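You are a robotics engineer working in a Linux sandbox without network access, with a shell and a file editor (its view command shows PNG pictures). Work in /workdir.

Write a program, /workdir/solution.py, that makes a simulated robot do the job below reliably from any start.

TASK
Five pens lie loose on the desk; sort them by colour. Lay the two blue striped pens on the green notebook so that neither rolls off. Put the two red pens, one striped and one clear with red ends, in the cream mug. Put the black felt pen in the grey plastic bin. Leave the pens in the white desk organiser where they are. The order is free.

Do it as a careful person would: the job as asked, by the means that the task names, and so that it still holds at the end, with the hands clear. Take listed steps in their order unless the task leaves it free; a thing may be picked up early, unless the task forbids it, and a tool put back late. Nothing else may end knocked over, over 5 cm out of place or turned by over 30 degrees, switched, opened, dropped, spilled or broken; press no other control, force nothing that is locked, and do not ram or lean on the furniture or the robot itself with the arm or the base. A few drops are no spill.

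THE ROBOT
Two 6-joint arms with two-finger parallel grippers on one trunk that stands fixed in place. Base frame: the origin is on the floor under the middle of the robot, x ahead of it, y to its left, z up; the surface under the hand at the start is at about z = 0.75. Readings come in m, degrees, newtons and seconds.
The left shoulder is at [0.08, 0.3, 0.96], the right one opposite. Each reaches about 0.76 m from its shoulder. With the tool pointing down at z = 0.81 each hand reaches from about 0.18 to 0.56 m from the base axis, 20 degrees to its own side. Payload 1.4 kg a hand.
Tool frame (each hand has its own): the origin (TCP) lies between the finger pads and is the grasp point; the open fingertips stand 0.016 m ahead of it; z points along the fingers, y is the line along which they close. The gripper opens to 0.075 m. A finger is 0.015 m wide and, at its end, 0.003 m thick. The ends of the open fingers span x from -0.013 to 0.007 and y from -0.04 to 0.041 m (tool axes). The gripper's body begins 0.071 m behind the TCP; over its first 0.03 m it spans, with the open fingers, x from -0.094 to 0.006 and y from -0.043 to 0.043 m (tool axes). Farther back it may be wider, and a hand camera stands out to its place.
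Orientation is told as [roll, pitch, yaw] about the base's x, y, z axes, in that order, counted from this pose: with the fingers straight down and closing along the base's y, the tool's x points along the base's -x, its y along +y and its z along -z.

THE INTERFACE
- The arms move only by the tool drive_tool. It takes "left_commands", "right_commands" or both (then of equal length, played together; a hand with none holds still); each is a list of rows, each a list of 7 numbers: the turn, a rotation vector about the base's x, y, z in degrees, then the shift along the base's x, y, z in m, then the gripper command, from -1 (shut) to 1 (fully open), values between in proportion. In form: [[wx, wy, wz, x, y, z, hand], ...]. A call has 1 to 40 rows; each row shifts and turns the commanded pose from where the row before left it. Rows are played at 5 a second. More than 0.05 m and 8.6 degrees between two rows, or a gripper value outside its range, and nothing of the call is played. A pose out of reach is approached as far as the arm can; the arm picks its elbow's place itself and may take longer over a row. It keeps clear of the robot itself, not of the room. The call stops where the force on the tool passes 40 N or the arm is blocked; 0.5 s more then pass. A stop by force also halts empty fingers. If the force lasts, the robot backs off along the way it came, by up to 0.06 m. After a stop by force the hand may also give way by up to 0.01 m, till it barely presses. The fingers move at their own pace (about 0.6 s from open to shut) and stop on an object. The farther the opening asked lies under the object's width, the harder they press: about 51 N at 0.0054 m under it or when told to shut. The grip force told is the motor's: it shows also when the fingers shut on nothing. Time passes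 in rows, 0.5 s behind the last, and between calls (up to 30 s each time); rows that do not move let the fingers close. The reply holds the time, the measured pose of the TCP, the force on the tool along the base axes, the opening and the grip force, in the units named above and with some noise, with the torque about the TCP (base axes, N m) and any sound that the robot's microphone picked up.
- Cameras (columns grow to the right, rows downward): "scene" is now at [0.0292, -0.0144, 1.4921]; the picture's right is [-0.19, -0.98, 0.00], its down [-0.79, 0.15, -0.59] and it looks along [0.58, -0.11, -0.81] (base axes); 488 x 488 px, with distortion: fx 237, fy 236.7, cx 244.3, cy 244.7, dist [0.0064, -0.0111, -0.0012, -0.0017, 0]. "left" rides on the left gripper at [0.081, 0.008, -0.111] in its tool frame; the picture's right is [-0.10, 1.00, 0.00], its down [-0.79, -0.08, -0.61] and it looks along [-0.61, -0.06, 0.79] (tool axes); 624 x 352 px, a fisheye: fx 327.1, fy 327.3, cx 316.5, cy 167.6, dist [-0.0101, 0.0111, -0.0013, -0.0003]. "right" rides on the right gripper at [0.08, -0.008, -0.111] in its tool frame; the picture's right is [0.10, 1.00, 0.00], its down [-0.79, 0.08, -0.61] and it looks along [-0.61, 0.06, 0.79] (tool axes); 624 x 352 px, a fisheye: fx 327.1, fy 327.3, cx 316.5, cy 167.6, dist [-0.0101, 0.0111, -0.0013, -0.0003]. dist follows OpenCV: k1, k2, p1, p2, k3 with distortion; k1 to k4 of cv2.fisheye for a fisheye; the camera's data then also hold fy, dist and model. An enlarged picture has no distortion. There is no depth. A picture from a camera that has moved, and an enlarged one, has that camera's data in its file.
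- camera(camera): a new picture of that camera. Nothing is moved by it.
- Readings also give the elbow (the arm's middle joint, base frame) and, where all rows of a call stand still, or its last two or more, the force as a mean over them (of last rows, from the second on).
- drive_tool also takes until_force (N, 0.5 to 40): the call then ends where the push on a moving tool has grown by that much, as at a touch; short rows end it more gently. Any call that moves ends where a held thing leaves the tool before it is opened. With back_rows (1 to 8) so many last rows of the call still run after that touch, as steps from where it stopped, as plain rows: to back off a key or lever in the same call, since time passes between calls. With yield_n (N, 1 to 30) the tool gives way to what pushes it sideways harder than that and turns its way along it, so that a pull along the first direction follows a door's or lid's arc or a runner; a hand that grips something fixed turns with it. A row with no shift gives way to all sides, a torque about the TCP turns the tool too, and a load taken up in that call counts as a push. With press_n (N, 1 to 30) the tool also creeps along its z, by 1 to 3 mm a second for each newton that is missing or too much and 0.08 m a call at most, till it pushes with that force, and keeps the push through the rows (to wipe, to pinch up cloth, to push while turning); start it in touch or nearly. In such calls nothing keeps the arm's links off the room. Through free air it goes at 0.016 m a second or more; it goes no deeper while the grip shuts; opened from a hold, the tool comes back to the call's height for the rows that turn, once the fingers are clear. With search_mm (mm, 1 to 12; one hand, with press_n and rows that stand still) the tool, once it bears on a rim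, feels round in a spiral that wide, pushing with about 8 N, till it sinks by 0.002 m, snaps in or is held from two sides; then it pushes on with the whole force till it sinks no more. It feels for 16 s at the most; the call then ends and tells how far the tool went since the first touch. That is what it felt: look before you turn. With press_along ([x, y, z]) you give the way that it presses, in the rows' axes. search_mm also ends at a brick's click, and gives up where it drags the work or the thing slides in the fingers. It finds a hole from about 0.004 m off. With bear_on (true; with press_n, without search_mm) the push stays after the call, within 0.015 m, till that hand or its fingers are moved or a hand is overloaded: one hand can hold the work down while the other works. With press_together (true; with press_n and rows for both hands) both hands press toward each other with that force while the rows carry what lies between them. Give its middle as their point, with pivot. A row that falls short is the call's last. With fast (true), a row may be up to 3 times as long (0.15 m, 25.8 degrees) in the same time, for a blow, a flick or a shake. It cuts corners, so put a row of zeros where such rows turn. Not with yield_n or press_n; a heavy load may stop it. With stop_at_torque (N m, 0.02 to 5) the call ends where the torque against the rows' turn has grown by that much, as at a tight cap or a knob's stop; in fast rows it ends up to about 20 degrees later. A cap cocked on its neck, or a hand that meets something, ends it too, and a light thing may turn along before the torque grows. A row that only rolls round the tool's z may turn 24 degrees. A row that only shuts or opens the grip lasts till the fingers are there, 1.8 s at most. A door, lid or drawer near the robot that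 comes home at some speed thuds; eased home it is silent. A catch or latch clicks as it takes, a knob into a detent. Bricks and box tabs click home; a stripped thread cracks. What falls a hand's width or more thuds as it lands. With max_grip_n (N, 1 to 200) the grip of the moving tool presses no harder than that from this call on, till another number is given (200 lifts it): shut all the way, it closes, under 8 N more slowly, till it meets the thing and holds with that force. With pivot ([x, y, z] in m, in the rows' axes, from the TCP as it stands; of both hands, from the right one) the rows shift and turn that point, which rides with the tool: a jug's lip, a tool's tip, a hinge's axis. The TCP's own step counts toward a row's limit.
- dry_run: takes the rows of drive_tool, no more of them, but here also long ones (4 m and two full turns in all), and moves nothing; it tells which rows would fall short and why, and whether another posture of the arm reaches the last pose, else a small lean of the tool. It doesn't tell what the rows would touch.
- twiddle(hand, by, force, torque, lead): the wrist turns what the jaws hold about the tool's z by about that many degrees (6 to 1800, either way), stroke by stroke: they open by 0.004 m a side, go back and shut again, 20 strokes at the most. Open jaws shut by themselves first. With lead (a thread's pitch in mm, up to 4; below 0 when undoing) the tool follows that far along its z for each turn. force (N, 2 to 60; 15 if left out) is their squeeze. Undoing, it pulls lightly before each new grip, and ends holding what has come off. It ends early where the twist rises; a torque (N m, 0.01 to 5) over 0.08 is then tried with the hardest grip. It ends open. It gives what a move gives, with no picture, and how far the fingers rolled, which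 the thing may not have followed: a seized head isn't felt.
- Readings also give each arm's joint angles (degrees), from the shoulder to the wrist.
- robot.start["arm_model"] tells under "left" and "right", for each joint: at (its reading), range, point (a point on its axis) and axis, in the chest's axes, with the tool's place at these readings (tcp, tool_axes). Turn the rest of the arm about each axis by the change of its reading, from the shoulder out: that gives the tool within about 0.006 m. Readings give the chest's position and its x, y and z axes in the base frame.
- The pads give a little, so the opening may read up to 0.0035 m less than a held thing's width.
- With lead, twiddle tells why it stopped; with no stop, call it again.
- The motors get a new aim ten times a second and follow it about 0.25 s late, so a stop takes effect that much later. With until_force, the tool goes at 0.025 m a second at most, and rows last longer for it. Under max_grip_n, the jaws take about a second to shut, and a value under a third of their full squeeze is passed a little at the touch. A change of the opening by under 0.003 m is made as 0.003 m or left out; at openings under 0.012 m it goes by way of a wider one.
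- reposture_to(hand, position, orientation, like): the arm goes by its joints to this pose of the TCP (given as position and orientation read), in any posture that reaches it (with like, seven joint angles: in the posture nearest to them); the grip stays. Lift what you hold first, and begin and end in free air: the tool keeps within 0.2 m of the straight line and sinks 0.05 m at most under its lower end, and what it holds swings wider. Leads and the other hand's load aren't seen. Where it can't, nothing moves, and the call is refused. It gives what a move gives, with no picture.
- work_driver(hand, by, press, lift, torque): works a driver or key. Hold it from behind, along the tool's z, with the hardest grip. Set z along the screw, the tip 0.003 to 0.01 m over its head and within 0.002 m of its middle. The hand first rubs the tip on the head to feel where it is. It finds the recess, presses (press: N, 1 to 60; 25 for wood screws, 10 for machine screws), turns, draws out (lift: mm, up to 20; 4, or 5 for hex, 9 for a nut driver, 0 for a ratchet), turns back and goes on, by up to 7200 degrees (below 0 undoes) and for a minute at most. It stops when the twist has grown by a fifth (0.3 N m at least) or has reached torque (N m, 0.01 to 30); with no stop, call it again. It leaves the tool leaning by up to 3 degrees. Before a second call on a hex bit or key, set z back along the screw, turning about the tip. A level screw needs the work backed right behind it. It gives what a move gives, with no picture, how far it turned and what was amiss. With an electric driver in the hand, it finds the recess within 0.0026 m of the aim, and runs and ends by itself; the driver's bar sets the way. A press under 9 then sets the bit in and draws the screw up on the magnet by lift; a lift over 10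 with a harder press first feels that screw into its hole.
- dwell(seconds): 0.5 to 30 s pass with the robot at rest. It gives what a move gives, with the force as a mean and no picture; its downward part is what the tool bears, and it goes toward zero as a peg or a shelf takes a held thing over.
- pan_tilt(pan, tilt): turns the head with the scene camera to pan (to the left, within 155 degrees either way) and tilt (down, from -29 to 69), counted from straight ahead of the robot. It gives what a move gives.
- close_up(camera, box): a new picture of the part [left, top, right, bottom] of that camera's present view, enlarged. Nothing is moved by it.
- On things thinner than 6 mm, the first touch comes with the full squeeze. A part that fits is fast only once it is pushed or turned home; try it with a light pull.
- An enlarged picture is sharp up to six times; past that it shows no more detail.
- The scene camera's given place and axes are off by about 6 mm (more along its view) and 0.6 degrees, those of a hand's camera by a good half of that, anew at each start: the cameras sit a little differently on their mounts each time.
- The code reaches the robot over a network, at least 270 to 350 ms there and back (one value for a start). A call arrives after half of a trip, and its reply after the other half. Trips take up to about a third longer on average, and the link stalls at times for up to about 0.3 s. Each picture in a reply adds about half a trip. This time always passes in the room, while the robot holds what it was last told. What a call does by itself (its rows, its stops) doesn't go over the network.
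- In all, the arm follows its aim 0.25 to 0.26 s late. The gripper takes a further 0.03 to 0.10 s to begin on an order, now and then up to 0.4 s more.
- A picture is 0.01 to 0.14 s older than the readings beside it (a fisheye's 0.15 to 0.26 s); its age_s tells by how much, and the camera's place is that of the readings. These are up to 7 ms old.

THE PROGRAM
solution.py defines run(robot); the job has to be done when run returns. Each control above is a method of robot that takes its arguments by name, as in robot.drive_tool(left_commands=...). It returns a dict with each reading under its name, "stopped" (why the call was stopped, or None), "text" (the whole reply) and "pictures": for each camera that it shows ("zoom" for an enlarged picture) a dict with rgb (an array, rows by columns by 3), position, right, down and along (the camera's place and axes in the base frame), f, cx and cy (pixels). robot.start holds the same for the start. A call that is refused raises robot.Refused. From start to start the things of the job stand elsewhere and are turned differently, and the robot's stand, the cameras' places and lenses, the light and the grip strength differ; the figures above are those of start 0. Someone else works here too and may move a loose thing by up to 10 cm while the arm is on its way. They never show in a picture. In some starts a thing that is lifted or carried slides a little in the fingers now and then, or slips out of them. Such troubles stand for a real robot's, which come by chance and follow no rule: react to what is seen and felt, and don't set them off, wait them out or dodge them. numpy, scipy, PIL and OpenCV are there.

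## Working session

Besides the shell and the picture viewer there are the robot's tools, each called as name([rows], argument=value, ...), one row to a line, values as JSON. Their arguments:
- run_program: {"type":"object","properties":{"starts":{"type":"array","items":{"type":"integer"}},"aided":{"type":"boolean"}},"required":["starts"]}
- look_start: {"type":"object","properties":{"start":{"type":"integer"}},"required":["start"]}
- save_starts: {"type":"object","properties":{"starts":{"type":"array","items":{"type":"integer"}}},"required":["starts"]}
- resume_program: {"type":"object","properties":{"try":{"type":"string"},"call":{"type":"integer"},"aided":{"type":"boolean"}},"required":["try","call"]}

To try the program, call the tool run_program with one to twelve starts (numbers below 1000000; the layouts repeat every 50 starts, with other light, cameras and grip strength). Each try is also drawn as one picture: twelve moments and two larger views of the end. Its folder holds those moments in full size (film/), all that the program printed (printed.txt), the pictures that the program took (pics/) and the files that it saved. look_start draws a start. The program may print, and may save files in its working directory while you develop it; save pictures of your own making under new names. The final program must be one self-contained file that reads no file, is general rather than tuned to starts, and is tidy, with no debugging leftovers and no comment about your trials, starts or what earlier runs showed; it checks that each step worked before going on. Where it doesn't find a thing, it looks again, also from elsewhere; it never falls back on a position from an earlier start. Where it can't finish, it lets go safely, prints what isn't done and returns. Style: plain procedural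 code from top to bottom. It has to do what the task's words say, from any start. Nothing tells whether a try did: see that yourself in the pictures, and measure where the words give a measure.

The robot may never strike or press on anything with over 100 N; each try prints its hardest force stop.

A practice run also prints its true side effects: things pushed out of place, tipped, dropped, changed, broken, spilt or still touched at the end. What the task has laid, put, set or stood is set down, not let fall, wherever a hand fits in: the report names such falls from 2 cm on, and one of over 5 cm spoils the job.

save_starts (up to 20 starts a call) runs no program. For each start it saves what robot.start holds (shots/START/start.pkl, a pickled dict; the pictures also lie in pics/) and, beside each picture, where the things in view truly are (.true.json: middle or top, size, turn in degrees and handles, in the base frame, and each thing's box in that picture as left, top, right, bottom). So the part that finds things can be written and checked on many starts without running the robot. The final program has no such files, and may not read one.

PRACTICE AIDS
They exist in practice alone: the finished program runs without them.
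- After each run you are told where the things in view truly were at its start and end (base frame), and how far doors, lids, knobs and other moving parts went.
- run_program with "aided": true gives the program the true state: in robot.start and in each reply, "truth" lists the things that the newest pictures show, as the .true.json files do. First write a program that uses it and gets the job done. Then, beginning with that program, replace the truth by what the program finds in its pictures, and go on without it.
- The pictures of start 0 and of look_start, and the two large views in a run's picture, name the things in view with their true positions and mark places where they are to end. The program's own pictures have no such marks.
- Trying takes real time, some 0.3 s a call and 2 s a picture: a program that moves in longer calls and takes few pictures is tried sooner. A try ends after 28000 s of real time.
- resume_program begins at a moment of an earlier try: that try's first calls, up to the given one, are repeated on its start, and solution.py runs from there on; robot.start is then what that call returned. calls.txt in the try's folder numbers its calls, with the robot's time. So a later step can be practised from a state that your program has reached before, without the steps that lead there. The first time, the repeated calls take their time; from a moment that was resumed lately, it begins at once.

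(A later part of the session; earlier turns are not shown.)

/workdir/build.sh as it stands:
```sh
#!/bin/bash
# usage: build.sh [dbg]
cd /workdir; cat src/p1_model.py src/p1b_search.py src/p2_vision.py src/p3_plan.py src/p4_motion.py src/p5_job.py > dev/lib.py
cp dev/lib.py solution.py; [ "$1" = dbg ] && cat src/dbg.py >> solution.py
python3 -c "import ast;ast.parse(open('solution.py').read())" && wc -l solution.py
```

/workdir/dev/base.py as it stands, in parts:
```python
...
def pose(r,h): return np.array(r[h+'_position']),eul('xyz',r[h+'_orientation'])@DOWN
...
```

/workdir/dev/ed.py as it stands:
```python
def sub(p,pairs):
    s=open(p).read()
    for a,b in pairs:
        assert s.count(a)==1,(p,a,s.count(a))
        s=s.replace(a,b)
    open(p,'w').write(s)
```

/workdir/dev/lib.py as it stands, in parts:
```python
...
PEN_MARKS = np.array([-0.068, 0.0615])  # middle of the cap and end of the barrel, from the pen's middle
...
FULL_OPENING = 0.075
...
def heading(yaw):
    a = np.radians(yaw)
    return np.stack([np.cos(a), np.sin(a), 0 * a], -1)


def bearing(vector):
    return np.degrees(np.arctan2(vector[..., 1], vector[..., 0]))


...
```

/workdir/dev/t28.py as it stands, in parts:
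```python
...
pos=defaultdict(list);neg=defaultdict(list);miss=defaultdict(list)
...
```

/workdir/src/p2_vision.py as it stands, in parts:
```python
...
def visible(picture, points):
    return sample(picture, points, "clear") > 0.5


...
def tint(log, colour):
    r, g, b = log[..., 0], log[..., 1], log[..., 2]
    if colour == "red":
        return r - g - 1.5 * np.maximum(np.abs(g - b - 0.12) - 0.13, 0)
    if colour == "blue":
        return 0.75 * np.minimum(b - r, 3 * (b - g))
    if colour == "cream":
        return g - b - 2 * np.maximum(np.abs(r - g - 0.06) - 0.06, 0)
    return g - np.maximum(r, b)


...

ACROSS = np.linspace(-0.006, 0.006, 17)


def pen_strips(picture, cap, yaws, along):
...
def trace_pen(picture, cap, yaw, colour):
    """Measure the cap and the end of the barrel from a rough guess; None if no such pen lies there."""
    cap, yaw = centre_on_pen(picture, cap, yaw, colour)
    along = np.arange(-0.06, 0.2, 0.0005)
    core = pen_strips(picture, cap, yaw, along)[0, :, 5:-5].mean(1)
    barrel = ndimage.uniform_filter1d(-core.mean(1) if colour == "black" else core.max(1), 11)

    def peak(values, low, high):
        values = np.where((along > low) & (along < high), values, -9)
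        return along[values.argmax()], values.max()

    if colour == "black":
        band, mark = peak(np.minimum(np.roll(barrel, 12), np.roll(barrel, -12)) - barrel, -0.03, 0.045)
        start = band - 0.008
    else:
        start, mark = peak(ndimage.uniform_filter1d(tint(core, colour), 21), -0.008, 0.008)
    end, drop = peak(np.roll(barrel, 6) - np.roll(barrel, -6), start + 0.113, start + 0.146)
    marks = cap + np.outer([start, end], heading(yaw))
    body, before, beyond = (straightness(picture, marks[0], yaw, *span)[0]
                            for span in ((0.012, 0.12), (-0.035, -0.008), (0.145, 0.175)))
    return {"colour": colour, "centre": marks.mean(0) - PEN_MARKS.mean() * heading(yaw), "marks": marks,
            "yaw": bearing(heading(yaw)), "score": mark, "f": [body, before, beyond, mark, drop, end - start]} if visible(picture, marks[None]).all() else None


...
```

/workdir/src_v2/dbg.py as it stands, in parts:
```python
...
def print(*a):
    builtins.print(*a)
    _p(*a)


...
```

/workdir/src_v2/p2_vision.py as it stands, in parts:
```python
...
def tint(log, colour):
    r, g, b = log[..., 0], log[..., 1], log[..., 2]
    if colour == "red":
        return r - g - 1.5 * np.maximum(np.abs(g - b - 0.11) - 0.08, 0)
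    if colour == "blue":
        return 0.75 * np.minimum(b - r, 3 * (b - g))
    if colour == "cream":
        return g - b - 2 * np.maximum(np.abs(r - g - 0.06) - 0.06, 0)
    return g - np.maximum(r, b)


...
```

```bash
cd /workdir; cat src/p4_motion.py
```

```text
# ---------------------------------------------------------------- moving

class Setback(Exception):
    """A step did not work out; the hand withdraws and the desk is looked at anew."""


def read_joints(job, arm):
    hand, reading = arm["hand"], job["reading"]
    return inverse(AS_READ[hand], reading[hand + "_position"], turn("xyz", reading[hand + "_orientation"]) @ DOWN)[0][0]


def tool_pose(job, arm):
    position, axes = forward(arm, read_joints(job, arm))
    return position[0], axes[0]


def holds_pen(job, arm):
    return arm["opening"] == 0 and 0.003 < job["reading"][arm["hand"] + "_grip_width"] < 0.011


def held_pen(job, arm):
    return pen_in_tool(*arm["grip"]) if holds_pen(job, arm) else None


def send(job, arm, rows):
    """Play rows of (turn, shift) with the hand's present opening."""
    grip = 2 * arm["opening"] / FULL_OPENING - 1
    for first in range(0, len(rows), 40):
        commands = [[*map(float, row), float(grip)] for row in rows[first:first + 40]]
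        reply = job["reading"] = job["robot"].drive_tool(**{arm["hand"] + "_commands": commands})
        if reply["stopped"]:
            arm["aim"] = read_joints(job, arm)
            raise Setback(reply["stopped"])


def rows_between(arm, joints):
    positions, axes = forward(AS_READ[arm["hand"]], joints)
    turns = Rotation.from_matrix(axes[1:] @ axes[:-1].transpose(0, 2, 1)).as_rotvec(degrees=True)
    return np.c_[turns, np.diff(positions, axis=0)]


def follow(job, arm, waypoints, step):
    """Go through joint waypoints, by at most step a row, starting and ending gently."""
    corners = [arm["aim"], *waypoints]
    fine = np.vstack([corners[0]] + [np.linspace(a, b, 41)[1:] for a, b in zip(corners, corners[1:])])
    rows = rows_between(arm, fine)
    efforts = np.maximum(np.linalg.norm(rows[:, :3], axis=1) / 7.5, np.linalg.norm(rows[:, 3:], axis=1) / step)
    effort = np.r_[0, np.cumsum(efforts + 1e-9)]
    pace = np.r_[0, 0.4, np.ones(int(effort[-1]) + 1), 0.4, 0]
    marks = np.cumsum(pace) / pace.sum() * effort[-1]
    arm["aim"] = corners[-1]
    send(job, arm, rows_between(arm, np.array([np.interp(marks, effort, column) for column in fine.T]).T))


def travel(job, arm, position, axes):
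    """Go to a pose by a way that is clear of the things."""
    joints, spare = inverse(arm, position, axes)
    held = held_pen(job, arm)
    path = spare[0] > 0 and plan_path(arm, read_joints(job, arm), joints[0], job["world"], held)
    if not path:
        raise Setback(f"there is no free way for the {arm['hand']} hand")
    follow(job, arm, path, 0.045 if held is None else 0.02)


def glide(job, arm, poses, step=0.012):
    """Go through near poses in straight lines."""
    waypoints = [arm["aim"]]
    parts = np.linspace(0, 1, 5)[1:, None]
    for position, axes in poses:
        (start,), (start_axes,) = forward(arm, waypoints[-1])
        rotation = Rotation.from_matrix(axes @ start_axes.T).as_rotvec(degrees=True)
        joints, spare = inverse(arm, start + parts * (position - start), swing(parts * rotation) @ start_axes)
        if spare.min() < -1:
            raise Setback(f"the {arm['hand']} hand can't go straight there")
        waypoints += list(joints)
    follow(job, arm, waypoints, step)


def settle(job, arm):
    """Work off what the soft joints have left between the tool and its aim."""
    for _ in range(3):
        row = rows_between(arm, [read_joints(job, arm), arm["aim"]])[0]
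        if np.linalg.norm(row[3:]) > 0.02 or np.linalg.norm(row[:3]) > 6:
            raise Setback(f"something holds the {arm['hand']} hand back")
        if np.linalg.norm(row[3:]) < 0.002 and np.linalg.norm(row[:3]) < 1:
            return
        send(job, arm, [0.8 * row, np.zeros(6)])


def set_opening(job, arm, opening):
    arm["opening"] = opening
    send(job, arm, np.zeros((3, 6)))


def touch_down(job, arm, position, axes, beyond):
    """Lower the tool to a pose, and at most so far beyond it, until it stays behind its command; True if it did."""
    glide(job, arm, [(position + 0.018 * UP, axes)])
    settle(job, arm)
    glide(job, arm, [(position + 0.008 * UP, axes)])
    top = tool_pose(job, arm)[0][2]
    for lowered in np.arange(0.002, 0.009 + beyond, 0.002):
        send(job, arm, [[0, 0, 0, 0, 0, -0.002], np.zeros(6), np.zeros(6)])
        arm["aim"] = read_joints(job, arm)
        behind = lowered - (top - tool_pose(job, arm)[0][2])
        if behind > 0.004:
            send(job, arm, [[0, 0, 0, 0, 0, behind]])
            return True
    return False


def park(job, arm):
    """Take the hand aside, out of the head camera's view; with a pen it stays over the desk."""
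    side = SIDE[arm["hand"]]
    travel(job, arm, np.array([0.42 if holds_pen(job, arm) else 0.24, 0.52 * side, 0.96]), turn("z", 50 * side) @ DOWN)


def withdraw(job, arm):
    """Go back up the way that the hand came down, and park it."""
    for _ in range(3):
        position, axes = tool_pose(job, arm)
        way_up, arm["way down"] = [pose for pose in arm["way down"][::-1] if pose[0][2] > position[2]], []
        try:
            glide(job, arm, way_up)
            return park(job, arm)
        except Setback:
            position, axes = tool_pose(job, arm)
            arm["way down"] = [(position + 0.05 * UP + 0.06 * (arm["shoulder"] - position), axes)]
    raise Setback(f"the {arm['hand']} hand can't get clear")


# ---------------------------------------------------------------- looking

def moved_camera(picture, position, rotation):
    return dict(picture, position=position, **{key: rotation @ picture[key] for key in ("right", "down", "along")})


def corrected_head(picture, error):
    return moved_camera(picture, picture["position"] + error[:3], swing(error[3:]))


def corrected_hand(picture, arm):
    (read,), (read_axes,) = forward(AS_READ[arm["hand"]], picture["joints"])
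    (tcp,), (axes,) = forward(arm, picture["joints"])
    position = tcp + axes @ (read_axes.T @ (picture["position"] - read) + arm["mount"][:3])
    return moved_camera(picture, position, axes @ swing(arm["mount"][3:]) @ read_axes.T)


def point_on_level(picture, point, z):
    """The point at height z that shows where the given one does."""
    eye = picture["position"]
    return eye + (point - eye) * ((z - eye[2]) / (point[..., 2:] - eye[2]))


def without_arms(job, picture):
    """Mask out what the arms hide."""
    for arm in job["arms"]:
        (middles,), radii = arm_spheres(arm, read_joints(job, arm), arm["opening"], held_pen(job, arm))
        depths = sight_lines(picture, middles)[:, 2]
        for (column, row), radius, depth in zip(project(picture, middles), radii, depths):
            if depth > 0.07:
                cv2.circle(picture["clear"], (int(column), int(row)), int((radius / depth + 0.012) * picture["f"]), 0, -1)
    return picture


def head_picture(job, centre, half):
    """An enlarged head picture of a place."""
    eye = job["eye"]
    size = eye["rgb"].shape[0]
    reach = min(half * eye["f"] / sight_lines(eye, centre)[2], size / 2)
    middle = np.clip(project(corrected_head(eye, job["head error"]), centre), reach, size - reach)
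    box = [int(value) for value in np.r_[middle - reach, middle + reach]]
    raw = job["robot"].close_up(camera="scene", box=box)["pictures"]["zoom"]
    return without_arms(job, dict(develop(corrected_head(raw, job["head error"]), job["cast"]), raw=raw))


def hand_picture(job, arm, position, axes, opening=FULL_OPENING):
    """A picture from the empty hand at this pose."""
    arm["opening"] = opening
    travel(job, arm, position, axes)
    send(job, arm, np.zeros((1, 6)))
    raw = dict(job["robot"].camera(camera=arm["hand"])["pictures"][arm["hand"]], joints=read_joints(job, arm))
    return without_arms(job, dict(develop(corrected_hand(raw, arm), colour_cast(raw["rgb"])), raw=raw))


def look_near(job, name, centre):
    half = 0.2 if name == "mug" else 0.26
    picture = head_picture(job, centre + 0.05 * UP, half)
    found = FINDERS[name](picture, centre, half)
    return found and dict(found, picture=picture)


def locate(job, name):
    """Find the notebook, mug or bin: first where it was last seen, then all over the desk."""
    known = job["world"][name]
    found = known and look_near(job, name, known["centre"])
    if found and found["score"] > 0.7 * known["score"] and np.linalg.norm(found["centre"] - known["centre"]) < 0.02:
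        return found
    for half in 0.5, 0.7:
        rough = FINDERS[name](head_picture(job, DESK_MIDDLE, half + 0.05), DESK_MIDDLE, half)
        found = rough and look_near(job, name, rough["centre"])
        if found:
            return found
    return known


def is_new(pen, world):
    """Whether a sighting is within the arms' reach and not of a pen that is known already."""
    near = any(np.hypot(*(pen["centre"] - arm["shoulder"])[:2]) < REACH for arm in AS_READ.values())
    return near and not any(same_pen(known, pen) for known in world["pens"])


def add_pens(world, picture, centre, half):
    """Note the pens that a picture shows beyond doubt, each at the height of what it lies on."""
    for pen in find_pens(picture, centre, half, DESK + PEN_RADIUS):
        pen.update(support="desk", picture=picture)
        for name, size in ("notebook", BOOK_HALF), ("bin", BIN_HALF):
            raised = point_on_level(picture, pen["centre"], DESK + FLOOR[name] + PEN_RADIUS)
            if world[name] and outside_rectangle(raised, world[name], size) < 0:
                pen.update(support=name, centre=raised)
        over_rim = point_on_level(picture, pen["marks"], DESK + MUG_HEIGHT)
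        in_mug = world["mug"] and np.hypot(*local(over_rim, world["mug"]).T[:2]).min() < MUG_RADIUS
        whole = abs(np.linalg.norm(pen["marks"][1] - pen["marks"][0]) - np.ptp(PEN_MARKS)) < 0.007
        distinct = pen["score"] > (0.6 if pen["colour"] == "black" else 0.35)
        if whole and distinct and not in_mug and is_new(pen, world):
            world["pens"].append(pen)


def survey(job):
    """Find everything anew with the head camera; pens are sought in wide pictures and measured in close ones."""
    world = job["world"]
    for name in FINDERS:
        world[name] = locate(job, name)
    world["pens"] = []
    for side in SIDE.values():
        centre = DESK_MIDDLE + [-0.04, 0.24 * side, 0]
        for rough in find_pens(head_picture(job, centre, 0.38), centre, 0.38, DESK + PEN_RADIUS):
            if is_new(rough, world):
                add_pens(world, head_picture(job, rough["centre"], 0.17), rough["centre"], 0.17)


def missing(job):
    """What is neither in view nor known to be in its container."""
    colours = [pen["colour"] for pen in job["world"]["pens"]]
    return ([name for name in FINDERS if not job["world"][name]]
            + [f"{colour} pen" for colour in COUNT if colours.count(colour) + job["put away"][colour] < COUNT[colour]])


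def look_from_elsewhere(job):
    """Seek what is missing in closer head pictures, then with the hand cameras, which see behind and into things."""
    world = job["world"]
    places = [DESK_MIDDLE + [x, y, 0] for x in (0.1, -0.12) for y in (0, 0.2, -0.2, 0.4, -0.4)]
    for place in places:
        if missing(job):
            add_pens(world, head_picture(job, place, 0.2), place, 0.2)
    for arm in job["arms"]:
        for place in places:
            poses = view_poses(arm, place, np.array([-0.09, 0, 0.22]), bearing(place - arm["shoulder"]), world)
            if poses and missing(job) and place[1] * SIDE[arm["hand"]] >= 0:
                picture = hand_picture(job, arm, *poses[0])
                for name, finder in FINDERS.items():
                    found = not world[name] and finder(picture, place, 0.25)
                    if found:
                        world[name] = dict(found, picture=head_picture(job, found["centre"], 0.26))
                add_pens(world, picture, place, 0.2)
        park(job, arm)


def has_moved(job, name):
    """Whether the edges that a thing showed when it was located are gone, as far as the arm leaves them in view."""
    thing = job["world"][name]
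    pieces, place = outline(thing["picture"], name, thing), np.r_[thing["centre"][:2], thing["yaw"]][None]
    before, seen_before = edge_support(with_edges(thing["picture"]), pieces, place)
    now, seen = edge_support(with_edges(head_picture(job, thing["centre"] + 0.05 * UP, 0.23)), pieces, place)
    weights = np.maximum(before, 0) * seen_before * seen
    return weights.sum() > 4 and (weights * now).sum() < 0.6 * (weights * before).sum()


# ---------------------------------------------------------------- tying the arms to the head camera

def pair_up(pens, seen):
    """Match seen pens to known ones under the smallest common shift that matches the most."""
    shifts = [pen["centre"] - one["centre"] for pen in pens for one in seen if pen["colour"] == one["colour"]]
    options = [[(i, one["marks"]) for i, pen in enumerate(pens) for one in seen
                if same_pen(pen, dict(one, centre=one["centre"] + shift), 0.02)]
               for shift in sorted(shifts, key=np.linalg.norm) if np.linalg.norm(shift) < 0.1]
    return max(options, key=len, default=[])


def fit_errors(job, pens, sightings):
    """Fit the errors of the head camera and the arms, and the pens' places, to all sightings of the pens."""
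    arm_spread = [0.5, 1.2, 1.2, 3, 3, 3] + [0.015] * 3 + [1.2] * 3 + [0.0035] * 3 + [0.4] * 3
    spread = np.array([0.006] * 3 + [0.6] * 3 + 2 * arm_spread + [0.05, 0.05, 5] * len(pens))
    places = np.array([[*pen["centre"][:2], pen["yaw"]] for pen in pens])
    around_home = 0.06 * np.vstack([np.eye(3), -np.eye(3)])  # where the readings of the TCP's place are nearly right
    home_joints = [inverse(AS_READ[arm["hand"]], arm["home"] + around_home, [DOWN] * 6)[0] for arm in job["arms"]]

    def unpack(scaled):
        values = scaled * spread
        models = {hand: arm_model(hand, errors) for hand, errors in zip(SIDE, values[6:42].reshape(2, 18))}
        return values[:6], models, places + values[42:].reshape(-1, 3)

    def residuals(scaled):
        head, models, lying = unpack(scaled)
        axes = heading(lying[:, 2])[:, None]
        marks = (lying * [1, 1, 0])[:, None] + PEN_MARKS[:, None] * axes
        parts = []
        for camera, raw, indices, lines in sightings:
            picture = corrected_head(raw, head) if camera == "head" else corrected_hand(raw, models[camera])
            points = picture["position"] + lines @ camera_axes(picture)
            off = point_on_level(picture, points, DESK + PEN_RADIUS) - marks[indices]
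            parts += [(off * axes[indices]).sum(2) / [0.0015, 0.003], (off * np.cross(UP, axes[indices])).sum(2) / 0.001]
        misses = np.concatenate(parts).ravel()
        at_home = [forward(models[arm["hand"]], joints)[0] - arm["home"] - around_home
                   for arm, joints in zip(job["arms"], home_joints)]
        return np.r_[scaled, np.ravel(at_home) / 0.006, misses / (1 + (misses / 2) ** 2) ** 0.3]

    job["head error"], models, lying = unpack(least_squares(residuals, np.zeros(len(spread)), max_nfev=40).x)
    for arm in job["arms"]:
        arm.update(models[arm["hand"]])
    for pen, (x, y, yaw) in zip(pens, lying):
        pen.update(centre=np.array([x, y, DESK + PEN_RADIUS]), yaw=yaw)


def calibrate(job):
    """Show the coloured pens to both hand cameras from several sides."""
    world = job["world"]
    pens = [pen for pen in world["pens"]
            if pen["colour"] != "black" and pen["support"] == "desk" and "joints" not in pen["picture"]]
    sightings = [("head", pen["picture"]["raw"], [i], sight_lines(pen["picture"], pen["marks"][None]))
                 for i, pen in enumerate(pens)]
    middle = np.median([pen["centre"] for pen in world["pens"]], 0)
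    for arm in job["arms"]:
        side = SIDE[arm["hand"]]
        for yaw, tilt, roll in (0, 35, 0), (40, 10, -15), (0, 0, 0), (-45, 30, 10), (-85, 10, 15), (-40, 55, -15):
            axes = turn("ZYX", [[yaw * side, ease - tilt, roll * side] for ease in (0, 8, -8, 16, -16, 24)]) @ DOWN
            positions = middle - axes @ [-0.055, 0, 0.19]
            free = np.flatnonzero(pose_cost(arm, positions, axes, FULL_OPENING, world) < 1)
            if not len(free):
                continue
            picture = hand_picture(job, arm, positions[free[0]], axes[free[0]])
            pairs = pair_up(pens, find_pens(picture, middle, 0.26, DESK + PEN_RADIUS, ("red", "blue")))
            if len(pairs) > 1:
                indices, marks = zip(*pairs)
                sightings.append((arm["hand"], picture["raw"], list(indices), sight_lines(picture, np.array(marks))))
                fit_errors(job, pens, sightings)
        park(job, arm)
```

```bash
cd /workdir; cat src/p5_job.py; cat src/dbg.py; cat dev/ed.py dev/t26.py dev/t27.py dev/t28.py
```

```text
# ---------------------------------------------------------------- the job

def see_again(job, arm, pen, yaw):
    """Measure a pen with the hand that is about to take it: from just above, or else from higher up."""
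    close, high = (view_poses(arm, pen["centre"], aim, yaw, job["world"]) for aim in ([-0.037, 0, 0.062], [-0.06, 0, 0.115]))
    for pose in close[:1] + high[:5:4]:
        seen = find_pens(hand_picture(job, arm, *pose), pen["centre"], 0.13, pen["centre"][2], [pen["colour"]])
        seen = [one for one in seen if np.linalg.norm(one["centre"] - pen["centre"]) < 0.015
                and abs((one["yaw"] - yaw + 90) % 180 - 90) < 10]
        if seen:
            return min(seen, key=lambda one: np.linalg.norm(one["centre"] - pen["centre"]))
    raise Setback(f"the {pen['colour']} pen is not where it was")


def pick(job, plan):
    arm, grip, world = plan["arm"], plan["grip"], job["world"]
    pen = see_again(job, arm, plan["pen"], plan["yaw"])
    yaw = plan["yaw"] + (pen["yaw"] - plan["yaw"] + 90) % 180 - 90
    (position,), (axes,) = level_pose(pen["centre"], yaw, *grip)
    opening, shift = straddle(position + axes @ PINCH, axes[:, 1], flat_neighbours(plan["pen"], world))
    above = (position + shift - 0.05 * axes[:, 2], axes)
    arm.update({"opening": opening, "grip": grip, "colour": pen["colour"]})
    travel(job, arm, *above)
    arm["way down"] = [above]
    if not touch_down(job, arm, position + shift, axes, 0.02):
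        raise Setback("the fingers felt nothing under them")
    set_opening(job, arm, 0)
    if not holds_pen(job, arm):
        set_opening(job, arm, job["reading"][arm["hand"] + "_grip_width"] + 0.013)
        raise Setback("the fingers did not close on a pen")
    world["pens"] = other_pens(plan["pen"], world)
    glide(job, arm, [above], 0.01)
    arm["way down"] = []


def place(job, plan):
    arm, goal, way = plan["arm"], plan["goal"], plan["way"]
    travel(job, arm, *way[0])
    settle(job, arm)
    if goal != "desk" and has_moved(job, goal):
        raise Setback(f"the {goal} is not where it was")
    arm["way down"] = way[:-1]
    glide(job, arm, way[:-1])
    if not touch_down(job, arm, *way[-1], 0.02 if goal in FLAT_TOPS else 0.008) and goal in FLAT_TOPS:
        raise Setback("the fingers felt nothing under them")
    if not holds_pen(job, arm):
        raise Setback("the pen is no longer in the fingers")
    set_opening(job, arm, RELEASE_OPENING)


def attempt(job, step, *arguments):
    """Carry out a step and tell whether it worked; after a setback both hands are taken aside."""
    try:
        step(job, *arguments)
        return True
    except Setback as setback:
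        print("Setback:", setback)
    for arm in job["arms"]:
        withdraw(job, arm)
    return False


def lies_at_goal(pen, world):
    if pen["support"] != GOAL[pen["colour"]]:
        return False
    points = pen["centre"] + np.outer([-PEN_HALF, 0, PEN_HALF], heading(pen["yaw"]))
    return pen["support"] == "bin" or (outside_rectangle(points, world["notebook"], BOOK_HALF) < [0, -0.025, 0]).all()


def pens_to_sort(world):
    """The pens still to be moved, colour by colour, those nearest to their goal first."""
    pens = [pen for pen in world["pens"] if world[GOAL[pen["colour"]]] and not lies_at_goal(pen, world)]
    return sorted(pens, key=lambda pen: (list(GOAL).index(pen["colour"]),
                                         np.linalg.norm(pen["centre"] - world[GOAL[pen["colour"]]]["centre"])))


def plan_for_lying_pen(job, pen):
    """Take the pen straight to its goal, or first to the free patch of desk if that gives a far better grip."""
    world, goal = job["world"], GOAL[pen["colour"]]
    plan = plan_transfer(job["arms"], pen, goal, world)
    if plan["cost"] > AWKWARD:
        detour = plan_transfer(job["arms"], pen, "desk", world)
        if detour["cost"] < plan["cost"]:
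            position, axes = detour["way"][-1]
            points = position + pen_in_tool(*detour["grip"])[0] @ axes.T
            moved = dict(pen, centre=points.mean(0), yaw=bearing(points[-1] - points[0]))
            later = dict(world, pens=other_pens(pen, world))
            if detour["cost"] + plan_transfer(job["arms"], moved, goal, later)["cost"] < 0.7 * plan["cost"]:
                return detour
    return plan


def plan_for_held_pen(job, arm, go_on):
    """Go on to the goal with the present grip if that is wanted and easy; otherwise lay the pen on the desk."""
    plan = plan_release(arm, GOAL[arm["colour"]], job["world"], arm["grip"], arm["grip"])
    return plan if go_on and plan["cost"] < AWKWARD else plan_release(arm, "desk", job["world"], arm["grip"], arm["grip"])


def has_arrived(goal, before, after):
    """Whether the desk looks as it should once a pen has been let go at this goal."""
    if goal in FLAT_TOPS:
        return goal == "desk" or (sum(lies_at_goal(pen, after) for pen in after["pens"])
                                  > sum(lies_at_goal(pen, before) for pen in before["pens"]))
    if len(pens_to_sort(after)) > len(pens_to_sort(before)):
        return False
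    if goal == "mug":
        return after[goal]["score"] < before[goal]["score"] - 0.01  # the pen stands out and hides some of the cream
    return np.linalg.norm(after[goal]["centre"] - before[goal]["centre"]) < 0.03


def move_pen(job, plan):
    """Carry out a plan, look at the result and tell whether it worked."""
    if plan["cost"] > TOO_COSTLY:
        print("Setback: there is no safe way to move this pen")
        survey(job)
        return False
    arm, goal = plan["arm"], plan["goal"]
    let_go = (holds_pen(job, arm) or attempt(job, pick, plan)) and attempt(job, place, plan)
    withdraw(job, arm)
    before = dict(job["world"])
    survey(job)
    arrived = let_go and has_arrived(goal, before, job["world"])
    if arrived and goal not in FLAT_TOPS:
        job["put away"][arm["colour"]] += 1
    return arrived


def sort_pens(job):
    """Move pen after pen; when it is time to give up, a pen that is still held is laid on the desk."""
    failures = 0
    for move in range(MOST_MOVES + 2):
        giving_up = move >= MOST_MOVES or failures >= MOST_FAILURES
        holders = [arm for arm in job["arms"] if holds_pen(job, arm)]
        if holders:
            plan = plan_for_held_pen(job, holders[0], failures < 2 and not giving_up)
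        else:
            if missing(job):
                attempt(job, look_from_elsewhere)
            pens = pens_to_sort(job["world"])
            if giving_up or not pens:
                return
            plan = plan_for_lying_pen(job, pens[failures // 2 % len(pens)])
        failures = 0 if move_pen(job, plan) else failures + 1


def prepare(job):
    """Clear the head camera's view, find the things and calibrate."""
    for arm in job["arms"]:
        arm.update({"aim": read_joints(job, arm), "home": tool_pose(job, arm)[0], "opening": FULL_OPENING, "way down": []})
    for arm in job["arms"]:
        withdraw(job, arm)
    job["robot"].pan_tilt(pan=0, tilt=58)
    job["eye"] = job["robot"].camera(camera="scene")["pictures"]["scene"]
    job["cast"] = colour_cast(head_picture(job, DESK_MIDDLE, 0.38)["rgb"])
    survey(job)
    if missing(job):
        attempt(job, look_from_elsewhere)
    if not job["world"]["pens"]:
        raise Setback("no loose pen was found")
    attempt(job, calibrate)
    middle = np.median([pen["centre"] for pen in job["world"]["pens"]], 0)
    job["world"]["desk"] = {"centre": middle + [0.01, 0, 0], "yaw": 0.0}
    survey(job)


def run(robot):
    job = {"robot": robot, "reading": robot.start, "head error": np.zeros(6), "cast": np.zeros(3),
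           "arms": [dict(model) for model in AS_READ.values()], "put away": dict.fromkeys(COUNT, 0),
           "world": {"notebook": None, "mug": None, "bin": None, "pens": []}}
    try:
        prepare(job)
        sort_pens(job)
    except (Setback, robot.Refused) as reason:
        print("Stopped:", reason)
    undone = ([f"a {pen['colour']} pen still lies on the {pen['support']}" for pen in pens_to_sort(job["world"])]
              + [f"a {name} was not found" for name in missing(job)])
    print("Not done: " + "; ".join(undone) if undone else "All five pens are sorted.")


# ======== development wrapper
import pickle, time, copy, builtins
_LOG = []
_ST = {"truth": [], "job": None, "last": {}, "inhand": None, "pens": []}
np.set_printoptions(suppress=True, linewidth=200)
_F = open("dbg.txt", "w")


def _p(*a):
    builtins.print(f"[{len(_LOG) - 1}]", *a, file=_F, flush=True)


def print(*a):
    builtins.print(*a)
    _p(*a)


def _true_pen(job, arm):
    p, R = tool_pose(job, arm)
    pts = p + pen_in_tool(*arm["grip"])[0] @ R.T
    pens = [t for t in _ST["truth"] if t["name"].endswith(" pen")]
    if not pens:
        return None, ""
    t = min(pens, key=lambda t: np.linalg.norm(t["centre"] - pts.mean(0)))
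    inc = np.degrees(np.arccos(abs(pts[0, 2] - pts[-1, 2]) / 0.142))
    e = (t["centre"] - pts.mean(0)) * 1000
    tl = t.get("tilt", 0)
    return np.r_[R.T @ e, min(tl, 180 - tl) - inc], f"err {e.round()} tool {(R.T @ e).round()} tilt {tl}/{inc:.0f} z {t['centre'][2]} foot {t['foot_top_z'][0]} w {job['reading'][arm['hand'] + '_grip_width']}"


class _Spy:
    def __init__(self, robot):
        self._r, self.start, self.Refused = robot, robot.start, robot.Refused

    def __getattr__(self, name):
        def call(**kw):
            r = getattr(self._r, name)(**kw)
            job = _ST["job"]
            state = job and copy.deepcopy({k: job[k] for k in ("arms", "head error", "cast")})
            pics = {k: dict(v, rgb=cv2.imencode(".png", v["rgb"])[1]) for k, v in r.get("pictures", {}).items()}
            _LOG.append((name, kw, dict({k: v for k, v in r.items() if k != "text"}, pictures=pics), state))
            _ST["truth"] = r.get("truth", [])
            for t in _ST["truth"]:
                if t["name"] in ("mug", "parts bin", "notebook"):
                    old = _ST["last"].get(t["name"])
                    if old and np.linalg.norm(np.subtract(old["centre"], t["centre"])) > 0.0025:
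                        _p(f"!! {t['name']} moved {old['centre']} {old['yaw']} -> {t['centre']} {t['yaw']}", [r.get(h + "_position") for h in SIDE])
                    _ST["last"][t["name"]] = t
            if r.get("stopped") or "sound" in r["text"] or "out of reach" in r["text"]:
                _p("!!", r.get("stopped"), [l[:150] for l in r["text"].split("\n") if "sound" in l or "out of reach" in l], [r.get(h + "_position") for h in SIDE])
            if job and name == "drive_tool":
                j = dict(job, reading=r)
                hold = [a for a in job["arms"] if "opening" in a and holds_pen(j, a)]
                e, text = _true_pen(j, hold[0]) if hold else (None, "")
                if e is not None and _ST["inhand"] is not None and 8 < np.linalg.norm(e - _ST["inhand"]) and max(np.abs(e[:3]).max(), np.abs(_ST["inhand"][:3]).max()) < 40:
                    _p("!! in hand", _ST["inhand"].round(), "->", text)
                _ST["inhand"] = e
                f = max(np.linalg.norm(r[h + "_contact_force"]) for h in SIDE)
                if f > 14:
                    _p("!! force", round(f))
            return r
        return call


def _wrap(name, before=None, after=None):
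    f = globals()[name]

    def g(*a, **k):
        if before:
            before(*a, **k)
        out = f(*a, **k)
        if after:
            after(out, *a, **k)
        return out
    globals()[name] = g


def _after_survey(_, job):
    w, out = job["world"], ""
    for k in FINDERS:
        t = _ST["last"].get("parts bin" if k == "bin" else k)
        c = np.array(t["centre"]) - (0.019 * heading(t["yaw"]) if k == "mug" else 0) if t else np.zeros(3)
        out += f" {k[:3]} " + (f"{((w[k]['centre'] - c)[:2] * 1000).round()} y{(w[k]['yaw'] - (t['yaw'] - 90 * (k != 'mug') if t else 0) + 180) % 360 - 180:.0f} {w[k]['score']:.2f}" if w[k] else "None")
    _p(f"survey t={job['reading']['clock']:.0f}", out, " ".join(f"{p['colour'][:3]}/{p['support'][0]}({p['centre'][0] * 1000:.0f},{p['centre'][1] * 1000:.0f},{p['yaw']:.0f},{p['score']:.1f})" for p in w["pens"]))


def _before_move(job, plan):
    if "arm" in plan:
        P, A = plan["way"][-1]
        pts = P + pen_in_tool(*plan["grip"])[0] @ A.T
        _p("plan", plan.get("pen", {}).get("colour"), plan["goal"], plan["arm"]["hand"], round(plan.get("yaw", 0)), plan["grip"].round(3), "cost", round(plan["cost"]), "com", pts.mean(0).round(3), inverse(plan["arm"], P, A)[0][0].round())


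def _after_support(out, picture, pieces, places):
    if len(places) == 1:
        _ST["sup"] = _ST.get("sup", [])[-1:] + [out]


def _after_moved(out, job, name):
    (b, sb), (n, s) = _ST["sup"]
    w = np.maximum(b, 0) * sb * s
    _p("   moved?", out, f"weight {w.sum():.0f}/{np.maximum(b, 0).sum():.0f} ratio {(w * n).sum() / ((w * b).sum() + 1e-9):.2f}")


_wrap("withdraw", before=lambda job, *a, **k: _ST.update(job=job))
_wrap("survey", after=_after_survey)
_wrap("look_from_elsewhere", before=lambda job: _p("!! elsewhere", missing(job)), after=_after_survey)
_wrap("move_pen", before=_before_move, after=lambda out, *a: out or _p("!! not arrived"))
_wrap("edge_support", after=_after_support)
_wrap("has_moved", after=_after_moved)
_wrap("calibrate", after=lambda _, job: _p("cal", _ST.get("pairs"), *[(a["zeros"].round(1).tolist(), ((a["shoulder"] - AS_READ[a["hand"]]["shoulder"]) * 1000).round().tolist()) for a in job["arms"]]))
_wrap("see_again", before=lambda *a: _ST.update(n=len(_LOG)), after=lambda out, job, arm, pen, yaw: _ST.update(sees=f"sees {((out['centre'] - pen['centre'])[:2] * 1000).round(1)} views {(len(_LOG) - _ST['n']) // 3}"))
_wrap("touch_down", after=lambda out, job, arm, position, *a: _ST.update(touch=f"touch {out} {1000 * (tool_pose(job, arm)[0][2] - position[2]):.0f}"))
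_wrap("pick", after=lambda _, job, plan: _p("   picked", _ST["sees"], _ST["touch"], _true_pen(job, plan["arm"])[1]))
_wrap("set_opening", before=lambda job, arm, o: o > 0 and holds_pen(job, arm) and _p("   release", _ST["touch"], _true_pen(job, arm)[1]))
_wrap("pair_up", after=lambda out, *a: _ST.update(pairs=_ST.get("pairs", "") + str(len(out))))
_run = run


def run(robot):
    try:
        _run(_Spy(robot))
    finally:
        pickle.dump(_LOG, open("log.pkl", "wb"))
def sub(p,pairs):
    s=open(p).read()
    for a,b in pairs:
        assert s.count(a)==1,(p,a,s.count(a))
        s=s.replace(a,b)
    open(p,'w').write(s)
import sys,pickle; sys.path.insert(0,'dev')
from lib import *
S=pickle.load(open('dev/set.pkl','rb'))
def load(o):
    pic=dict(o['pic'],rgb=cv2.imdecode(o['pic']['rgb'],1))
    return without_arms(o['job'],develop(pic,colour_cast(pic['rgb']) if o['kind']=='hand' else o['cast']))
if __name__=='__main__':
    ims=[]
    for run,kind,ks in (('014_start101','wide',(1,-1)),('014_start101','close',(3,-1)),('014_start111','close',(3,-1)),('014_start106','close',(3,-1)),('014_start167','close',(3,)),('014_start101','hand',(3,-3)),('014_start111','hand',(-2,))):
        L=[o for o in S if o['run']==run and o['kind']==kind and len(o['pens'])>=3]
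        for k in ks:
            o=L[k]; p=load(o); c=np.array(sorted(o['pens'],key=lambda t:t['centre'][1])[1]['centre'])
            top=sample(p,level_grid(c,.095,.0005,.754)[:,60:-60],'rgb')[::-1,::-1,::-1].copy(); cv2.putText(top,f"{run[-3:]} {kind} {o['i']}",(2,12),0,.45,(0,255,255),1); ims.append(top)
    cv2.imwrite('dev/a.png',np.vstack([np.hstack(ims[i:i+6]) for i in (0,6)]))
# all candidates with features and labels
import sys,pickle,time; sys.path.insert(0,'dev')
from t26 import *
import lib
from multiprocessing import Pool
cv2.setNumThreads(1)
def one(o):
    p=load(o); eye=np.array(p['position']); al=np.array(p['along'])
    if o['kind']=='hand': al=al-.25*np.array(p['down'])
    c=eye+al*(.754-eye[2])/al[2]; half={'wide':.38,'close':.17,'hand':.2}[o['kind']]
    grid=level_grid(c,half,.001,.754); top=sample(p,grid); C=[]
    for col in COUNT:
        G=dark_bar_guesses(grid,top) if col=='black' else coloured_cap_guesses(p,grid,top,col)
        C+=[t for t in (trace_pen(p,cap,yaw,col) for cap,yaw in G) if t]
    T=[]
    for t in o['pens']:
        if t['centre'][2]>.772: continue
        tc=point_on_level(p,np.array(t['centre']),.754); ends=tc+np.outer([-.077,-.03,0,.03,.077],heading(t['yaw']+90))
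        T.append(dict(c=tc,yaw=t['yaw']+90,name=t['name'],vis=visible(p,ends[None]).all() and np.abs(ends-c)[:,:2].max()<half and not .756<t['centre'][2]<.76))
    return dict(id=(o['run'][4:],o['i']),kind='low' if eye[2]<1.0 else o['kind'],C=C,T=T)
if __name__=='__main__':
    t=time.time()
    with Pool(2) as P: R=P.map(one,S,8)
    pickle.dump(R,open('dev/cands.pkl','wb')); print(time.time()-t)
import sys,pickle; sys.path.insert(0,'dev')
from lib import *
np.set_printoptions(suppress=True,precision=2,linewidth=200)
R=pickle.load(open('dev/cands.pkl','rb'))
from collections import defaultdict
pos=defaultdict(list);neg=defaultdict(list);miss=defaultdict(list)
for r in R:
    used=set(); ok=lambda c,t:(c['colour']=='black')==(t['name']=='felt pen') and abs((c['yaw']-t['yaw']+90)%180-90)<6
    sh=[np.zeros(3)]+[t['c']-c['centre'] for t in r['T'] for c in r['C'] if ok(c,t) and np.linalg.norm(t['c']-c['centre'])<.035 and c['score']>.35]
    def m(t,s): return [c for c in r['C'] if ok(c,t) and (np.abs(local(c['centre']+s,dict(centre=t['c'],yaw=t['yaw'])))[:2]<([.012,.004] if r["kind"] in ("close","wide") else [.016,.009])).all()]
    s=max(sh,key=lambda s:sum(max([c['score'] for c in m(t,s)],default=0) for t in r['T'])-np.linalg.norm(s))
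    for t in r['T']:
        M=m(t,s); used|={id(c) for c in M}
        if not t['vis']: continue
        if M: c=max(M,key=lambda c:c['score']); pos[r['kind'],c['colour']+t['name'][0]].append((np.r_[c['f'][:5],c['f'][5]*1000-129.5,(c['yaw']-t['yaw']+90)%180-90],r['id']))
        else: miss[r['kind'],t['name'][:5]].append(r['id'])
    for c in r['C']:
        if id(c) not in used and is_new(c,{'pens':[]}): neg[r['kind'],c['colour']].append((np.r_[c['f'][:5],c['f'][5]*1000-129.5],r['id'],c['centre'][:2],round(c['yaw'])))
if __name__=='__main__':
  print('body before beyond mark drop len yaw')
  for k in sorted(pos):
    X=np.array([x for x,_ in pos[k]]); print(k,len(X),'p2',np.percentile(X,2,0),'med',np.median(X,0),'p98',np.percentile(X,98,0))
  for k in sorted(miss): print('miss',k,len(miss[k]),miss[k][:5])
  for k in sorted(neg):
    N=[n for n in neg[k] if n[0][0]>(.4 if k[1]=="black" else .2) and n[0][3]>(.35 if k[1]=="black" else .2) and n[0][4]>.12 and max(n[0][1:3])<.7*n[0][0]]; print('neg',k,len(neg[k]),len(N))
    for n in sorted(N,key=lambda n:-n[0][0]*n[0][3])[:3]: print('    ',*n)
```

```bash
cd /workdir; cat > dev/t30.py <<'E'
import sys; sys.path.insert(0,'dev')
from t28 import *
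for k in sorted(pos):
    X=np.array([x for x,_ in pos[k]]); black=k[1].startswith('black')
    ok=(X[:,0]>(.35 if black else .2))&(X[:,3]>(.45 if black else .2))&(X[:,4]>.12)&(X[:,1:3].max(1)<.7*X[:,0])
    print(k,len(X),'acc',ok.sum(),'min',X.min(0),'mark p5',np.percentile(X[:,3],5).round(2))
for k in sorted(neg):
    black=k[1]=='black'
    N=[n for n in neg[k] if n[0][0]>(.35 if black else .2) and n[0][3]>(.45 if black else .2) and n[0][4]>.12 and max(n[0][1:3])<.7*n[0][0]]
    W=[n for n in N if abs(n[0][5])<7]
    print('neg',k,len(N),len(W))
    for n in sorted(W,key=lambda n:-n[0][3])[:4]: print('    ',*n)
E
python3 dev/t30.py
```

```text
('close', 'blackf') 35 acc 35 min [ 0.81  0.02  0.01  0.73  0.6  -2.   -0.55] mark p5 0.75
('close', 'blues') 46 acc 46 min [ 0.44  0.01  0.01  0.32  0.6  -1.   -0.85] mark p5 0.33
('close', 'redc') 11 acc 11 min [ 0.69  0.02  0.03  0.48  0.43 -2.   -0.55] mark p5 0.48
('close', 'reds') 24 acc 24 min [ 0.63  0.02  0.03  0.52  0.53 -1.   -0.55] mark p5 0.52
('hand', 'blackf') 49 acc 48 min [ 0.63  0.01  0.02  0.45  0.24 -3.   -5.75] mark p5 0.5
('hand', 'blues') 73 acc 68 min [ 0.14  0.01  0.01  0.12  0.28 -2.5  -5.65] mark p5 0.24
('hand', 'redc') 21 acc 21 min [ 0.35  0.02  0.01  0.35  0.29 -3.5  -1.  ] mark p5 0.36
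('hand', 'reds') 46 acc 44 min [ 0.25  0.02  0.01  0.16  0.07 -2.   -0.8 ] mark p5 0.34
('low', 'blackf') 58 acc 53 min [  0.31   0.01   0.     0.03   0.04 -13.    -5.85] mark p5 0.43
('low', 'blues') 121 acc 120 min [  0.11   0.01   0.01   0.3    0.12 -16.5   -5.5 ] mark p5 0.43
('low', 'redc') 51 acc 50 min [  0.16   0.01   0.01   0.33   0.14 -11.    -5.5 ] mark p5 0.43
('low', 'reds') 68 acc 66 min [  0.13   0.01   0.01   0.4    0.07 -14.    -5.05] mark p5 0.55
('wide', 'blackf') 84 acc 84 min [ 0.83  0.01  0.01  0.58  0.37 -2.   -0.55] mark p5 0.62
('wide', 'blues') 134 acc 134 min [ 0.28  0.01  0.01  0.23  0.34 -2.5  -1.3 ] mark p5 0.25
('wide', 'redc') 36 acc 36 min [ 0.51  0.02  0.02  0.4   0.22 -3.5  -0.4 ] mark p5 0.41
('wide', 'reds') 73 acc 73 min [ 0.52  0.01  0.02  0.39  0.5  -2.   -0.7 ] mark p5 0.39
neg ('close', 'black') 0 0
neg ('close', 'blue') 2 2
     [ 0.59  0.19  0.06  0.22  1.59 -1.5 ] ('start101', 140) [0.29 0.01] -164
     [ 0.42  0.11  0.06  0.21  1.5  -0.5 ] ('start111', 141) [0.34 0.01] -162
neg ('close', 'red') 45 42
     [0.54 0.08 0.06 0.26 0.97 0.  ] ('start101', 140) [0.29 0.09] -180
     [ 0.59  0.17  0.09  0.26  1.01 -3.5 ] ('start101', 141) [0.29 0.09] -180
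     [0.53 0.07 0.05 0.26 0.97 0.  ] ('start101', 93) [0.29 0.09] -180
     [ 0.54  0.12  0.11  0.26  1.02 -1.5 ] ('start101', 141) [0.29 0.09] 180
neg ('hand', 'black') 0 0
neg ('hand', 'blue') 9 3
     [ 0.22  0.02  0.05  0.5   0.21 -4.  ] ('start57', 362) [ 0.41 -0.07] 6
     [ 0.21  0.03  0.02  0.5   0.24 -4.5 ] ('start57', 656) [ 0.41 -0.07] 6
     [ 0.23  0.03  0.04  0.47  0.23 -3.  ] ('start57', 745) [ 0.41 -0.07] 6
neg ('hand', 'red') 19 7
     [0.65 0.11 0.11 0.46 0.52 2.  ] ('start106', 106) [0.37 0.12] -8
     [0.3  0.08 0.14 0.29 0.13 4.5 ] ('start57', 678) [ 0.33 -0.22] -82
     [ 0.34  0.08  0.04  0.23  0.15 -6.5 ] ('start62', 42) [ 0.32 -0.  ] -90
     [ 0.32  0.16  0.05  0.22  0.59 -1.5 ] ('start57', 284) [0.39 0.09] -178
neg ('low', 'black') 2 2
     [0.6  0.12 0.03 1.06 0.47 2.  ] ('start106', 100) [0.37 0.04] -6
     [ 0.55  0.18  0.03  0.63  0.21 -7.  ] ('start63', 34) [ 0.2  -0.14] -90
neg ('low', 'blue') 7 2
     [0.77 0.08 0.1  0.58 0.96 0.  ] ('start106', 100) [ 0.36 -0.02] -4
     [0.25 0.04 0.03 0.55 0.73 5.5 ] ('start111', 99) [ 0.37 -0.07] 0
neg ('low', 'red') 65 32
     [ 0.49  0.17  0.16  0.29  0.16 -0.5 ] ('start106', 90) [ 0.28 -0.09] -89
     [ 0.49  0.06  0.2   0.28  0.19 -4.5 ] ('start167', 25) [0.28 0.02] -87
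     [0.56 0.38 0.1  0.26 1.3  0.  ] ('start62', 68) [0.38 0.09] 180
     [0.44 0.28 0.09 0.26 0.47 4.  ] ('start57', 397) [0.38 0.08] 179
neg ('wide', 'black') 0 0
neg ('wide', 'blue') 1 1
     [ 0.62  0.12  0.06  0.23  1.59 -3.  ] ('start101', 138) [0.29 0.01] -164
neg ('wide', 'red') 29 21
     [0.29 0.13 0.04 0.4  0.15 1.  ] ('start3', 13) [0.25 0.43] 63
     [0.28 0.17 0.05 0.36 0.23 3.  ] ('start3', 221) [0.24 0.43] 63
     [ 0.27  0.1   0.05  0.35  0.95 -7.  ] ('start62', 61) [0.24 0.34] -180
     [ 0.26  0.11  0.04  0.35  0.94 -7.  ] ('start62', 199) [0.24 0.34] -180
```

```bash
cd /workdir; cp dev/cands.pkl dev/cands_loose.pkl; python3 - <<'E'
import sys; sys.path.insert(0,'dev')
from ed import sub
sub('src/p2_vision.py',[("np.abs(g - b - 0.12) - 0.13","np.abs(g - b - 0.11) - 0.08")])
E
bash build.sh; python3 dev/t27.py; python3 dev/t30.py | grep -A2 red
```

```text
1239 solution.py
164.49027824401855
('close', 'redc') 11 acc 11 min [ 0.69  0.02  0.03  0.48  0.43 -2.   -0.55] mark p5 0.48
('close', 'reds') 24 acc 24 min [ 0.63  0.02  0.02  0.52  0.53 -1.   -0.55] mark p5 0.52
('hand', 'blackf') 49 acc 48 min [ 0.63  0.01  0.02  0.45  0.24 -3.   -5.75] mark p5 0.5
('hand', 'blues') 73 acc 68 min [ 0.14  0.01  0.01  0.12  0.28 -2.5  -5.65] mark p5 0.24
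('hand', 'redc') 21 acc 21 min [ 0.35  0.03  0.01  0.35  0.29 -3.5  -1.  ] mark p5 0.36
('hand', 'reds') 44 acc 44 min [ 0.25  0.02  0.01  0.32  0.48 -2.   -0.8 ] mark p5 0.42
('low', 'blackf') 58 acc 53 min [  0.31   0.01   0.     0.03   0.04 -13.    -5.85] mark p5 0.43
('low', 'blues') 121 acc 120 min [  0.11   0.01   0.01   0.3    0.12 -16.5   -5.5 ] mark p5 0.43
('low', 'redc') 51 acc 50 min [  0.16   0.01   0.01   0.33   0.14 -11.    -5.5 ] mark p5 0.43
('low', 'reds') 68 acc 66 min [  0.13   0.01   0.01   0.4    0.07 -14.    -5.05] mark p5 0.55
('wide', 'blackf') 84 acc 84 min [ 0.83  0.01  0.01  0.58  0.37 -2.   -0.55] mark p5 0.62
('wide', 'blues') 134 acc 134 min [ 0.28  0.01  0.01  0.23  0.34 -2.5  -1.3 ] mark p5 0.25
('wide', 'redc') 36 acc 36 min [ 0.51  0.02  0.02  0.4   0.24 -3.5  -0.55] mark p5 0.4
('wide', 'reds') 73 acc 73 min [ 0.52  0.01  0.02  0.39  0.5  -2.   -0.55] mark p5 0.39
neg ('close', 'black') 0 0
neg ('close', 'blue') 2 2
--
neg ('close', 'red') 24 24
     [0.58 0.07 0.11 0.23 1.02 0.5 ] ('start101', 94) [0.29 0.09] 180
     [0.62 0.07 0.13 0.23 1.02 0.5 ] ('start101', 94) [0.29 0.09] -180
--
neg ('hand', 'red') 9 3
     [0.66 0.11 0.11 0.46 0.53 2.  ] ('start106', 106) [0.37 0.12] -8
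     [ 0.3   0.14  0.07  0.2   1.35 -3.5 ] ('start57', 432) [0.39 0.09] -180
--
neg ('low', 'red') 29 14
     [0.45 0.07 0.07 0.25 0.65 0.5 ] ('start106', 34) [0.34 0.11] 172
     [0.44 0.07 0.07 0.25 0.61 0.5 ] ('start106', 34) [0.34 0.11] 172
--
neg ('wide', 'red') 14 11
     [0.2  0.12 0.09 0.33 0.24 3.5 ] ('start3', 280) [0.24 0.43] 63
     [ 0.23  0.06  0.06  0.33  0.88 -2.  ] ('start7', 381) [0.25 0.35] 180
```

```bash
cd /workdir; python3 - <<'E'
import sys; sys.path.insert(0,'dev')
from ed import sub
sub('src/p2_vision.py',[
('''ACROSS = np.linspace(-0.006, 0.006, 17)
''','''ACROSS = np.linspace(-0.006, 0.006, 17)
FAINTEST_MARK = {"blue": 0.2, "red": 0.28, "black": 0.42}  # the tint of a cap; for the felt pen, its pale band
'''),
('''    return {"colour": colour, "centre": marks.mean(0) - PEN_MARKS.mean() * heading(yaw), "marks": marks,
            "yaw": bearing(heading(yaw)), "score": mark, "f": [body, before, beyond, mark, drop, end - start]} if visible(picture, marks[None]).all() else None
''','''    if (mark < FAINTEST_MARK[colour] or drop < 0.12 or body < (0.35 if colour == "black" else 0.2)
            or max(before, beyond) > 0.7 * body or not visible(picture, marks[None]).all()):
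        return None
    return {"colour": colour, "centre": marks.mean(0) - PEN_MARKS.mean() * heading(yaw), "marks": marks,
            "yaw": bearing(heading(yaw)), "score": mark}
''')])
sub('src/p4_motion.py',[('''pen["score"] > (0.6 if pen["colour"] == "black" else 0.35)''','''pen["score"] > 1.35 * FAINTEST_MARK[pen["colour"]]'''),
('''def hand_picture(job, arm, position, axes, opening=FULL_OPENING):
    """A picture from the empty hand at this pose."""
    arm["opening"] = opening
''','''def hand_picture(job, arm, position, axes):
    """A picture from the empty hand at this pose."""
    arm["opening"] = FULL_OPENING
''')])
E
bash build.sh dbg; ls runs | tail -30; cat dev/mv.py dev/show.py; python3 dev/mv.py runs/011* 2>&1 | tail -40
```

```text
1369 solution.py
002_start0
003_start1
003_start12
003_start17
003_start2
004_start12
005_start12
006_start12
006_start3
007_start12
008_start3
009_start12
009_start3
009_start7
010_start1
011_start57
011_start62
011_start63
014_start101
014_start106
014_start111
014_start167
import pickle,numpy as np,sys
for run in sys.argv[1:]:
    log=pickle.load(open(f'/workdir/runs/{run}/log.pkl','rb')); last=None; print(run)
    for i,(n,kw,r,st) in enumerate(log):
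        if n!='drive_tool': continue
        h='left' if 'left_commands' in kw else 'right'
        pens={(tuple(t['centre']),t['yaw']) for t in r.get('truth',[]) if t['name'].endswith(' pen') and t['centre'][2]<.77}
        if last is not None and not .003<r[h+'_grip_width']<.011:
            far=lambda A,B:[a for a in A if all(np.linalg.norm(np.subtract(a[0],b[0]))>.003 for b in B)]
            if far(pens,last) and far(last,pens): print(' ',i,h,lp.get(h),'->',r[h+'_position'],r[h+'_grip_width'],far(last,pens),'=>',far(pens,last))
        last=pens; lp={k:r[k+'_position'] for k in('left','right')}
import sys,pickle,numpy as np,cv2
# show.py run i j k ... -> dev/a.png
log=pickle.load(open(f'runs/{sys.argv[1]}/log.pkl','rb'))
if len(sys.argv)==2:
    print(' '.join(f"{i}:{n[:3]}{kw.get('camera','')[:1]}" for i,(n,kw,r,st) in enumerate(log) if r.get('pictures')))
else:
    ims=[]
    for i in map(int,sys.argv[2:]):
        im=cv2.imdecode(list(log[i][2]['pictures'].values())[0]['rgb'],1)[...,::-1]
        c=np.zeros((488 if im.shape[0]>352 else 352,624 if im.shape[1]>500 else 488,3),np.uint8); c[:im.shape[0],:im.shape[1]]=im
        cv2.putText(c,str(i),(5,20),0,.7,(0,255,255),2); ims.append(c)
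    h=max(i.shape[0] for i in ims); ims=[np.pad(i,((0,h-i.shape[0]),(0,0),(0,0))) for i in ims]
    n=3 if len(ims)!=4 else 2
    rows=[np.hstack(ims[i:i+n]) for i in range(0,len(ims),n)]; w=max(r.shape[1] for r in rows)
    cv2.imwrite('dev/a.png',np.vstack([np.pad(r,((0,0),(0,w-r.shape[1]),(0,0))) for r in rows]))
Traceback (most recent call last):
  File "/workdir/dev/mv.py", line 3, in <module>
    log=pickle.load(open(f'/workdir/runs/{run}/log.pkl','rb')); last=None; print(run)
                    ~~~~^^^^^^^^^^^^^^^^^^^^^^^^^^^^^^^^^^^^^
FileNotFoundError: [Errno 2] No such file or directory: '/workdir/runs/runs/011_start57/log.pkl'
```

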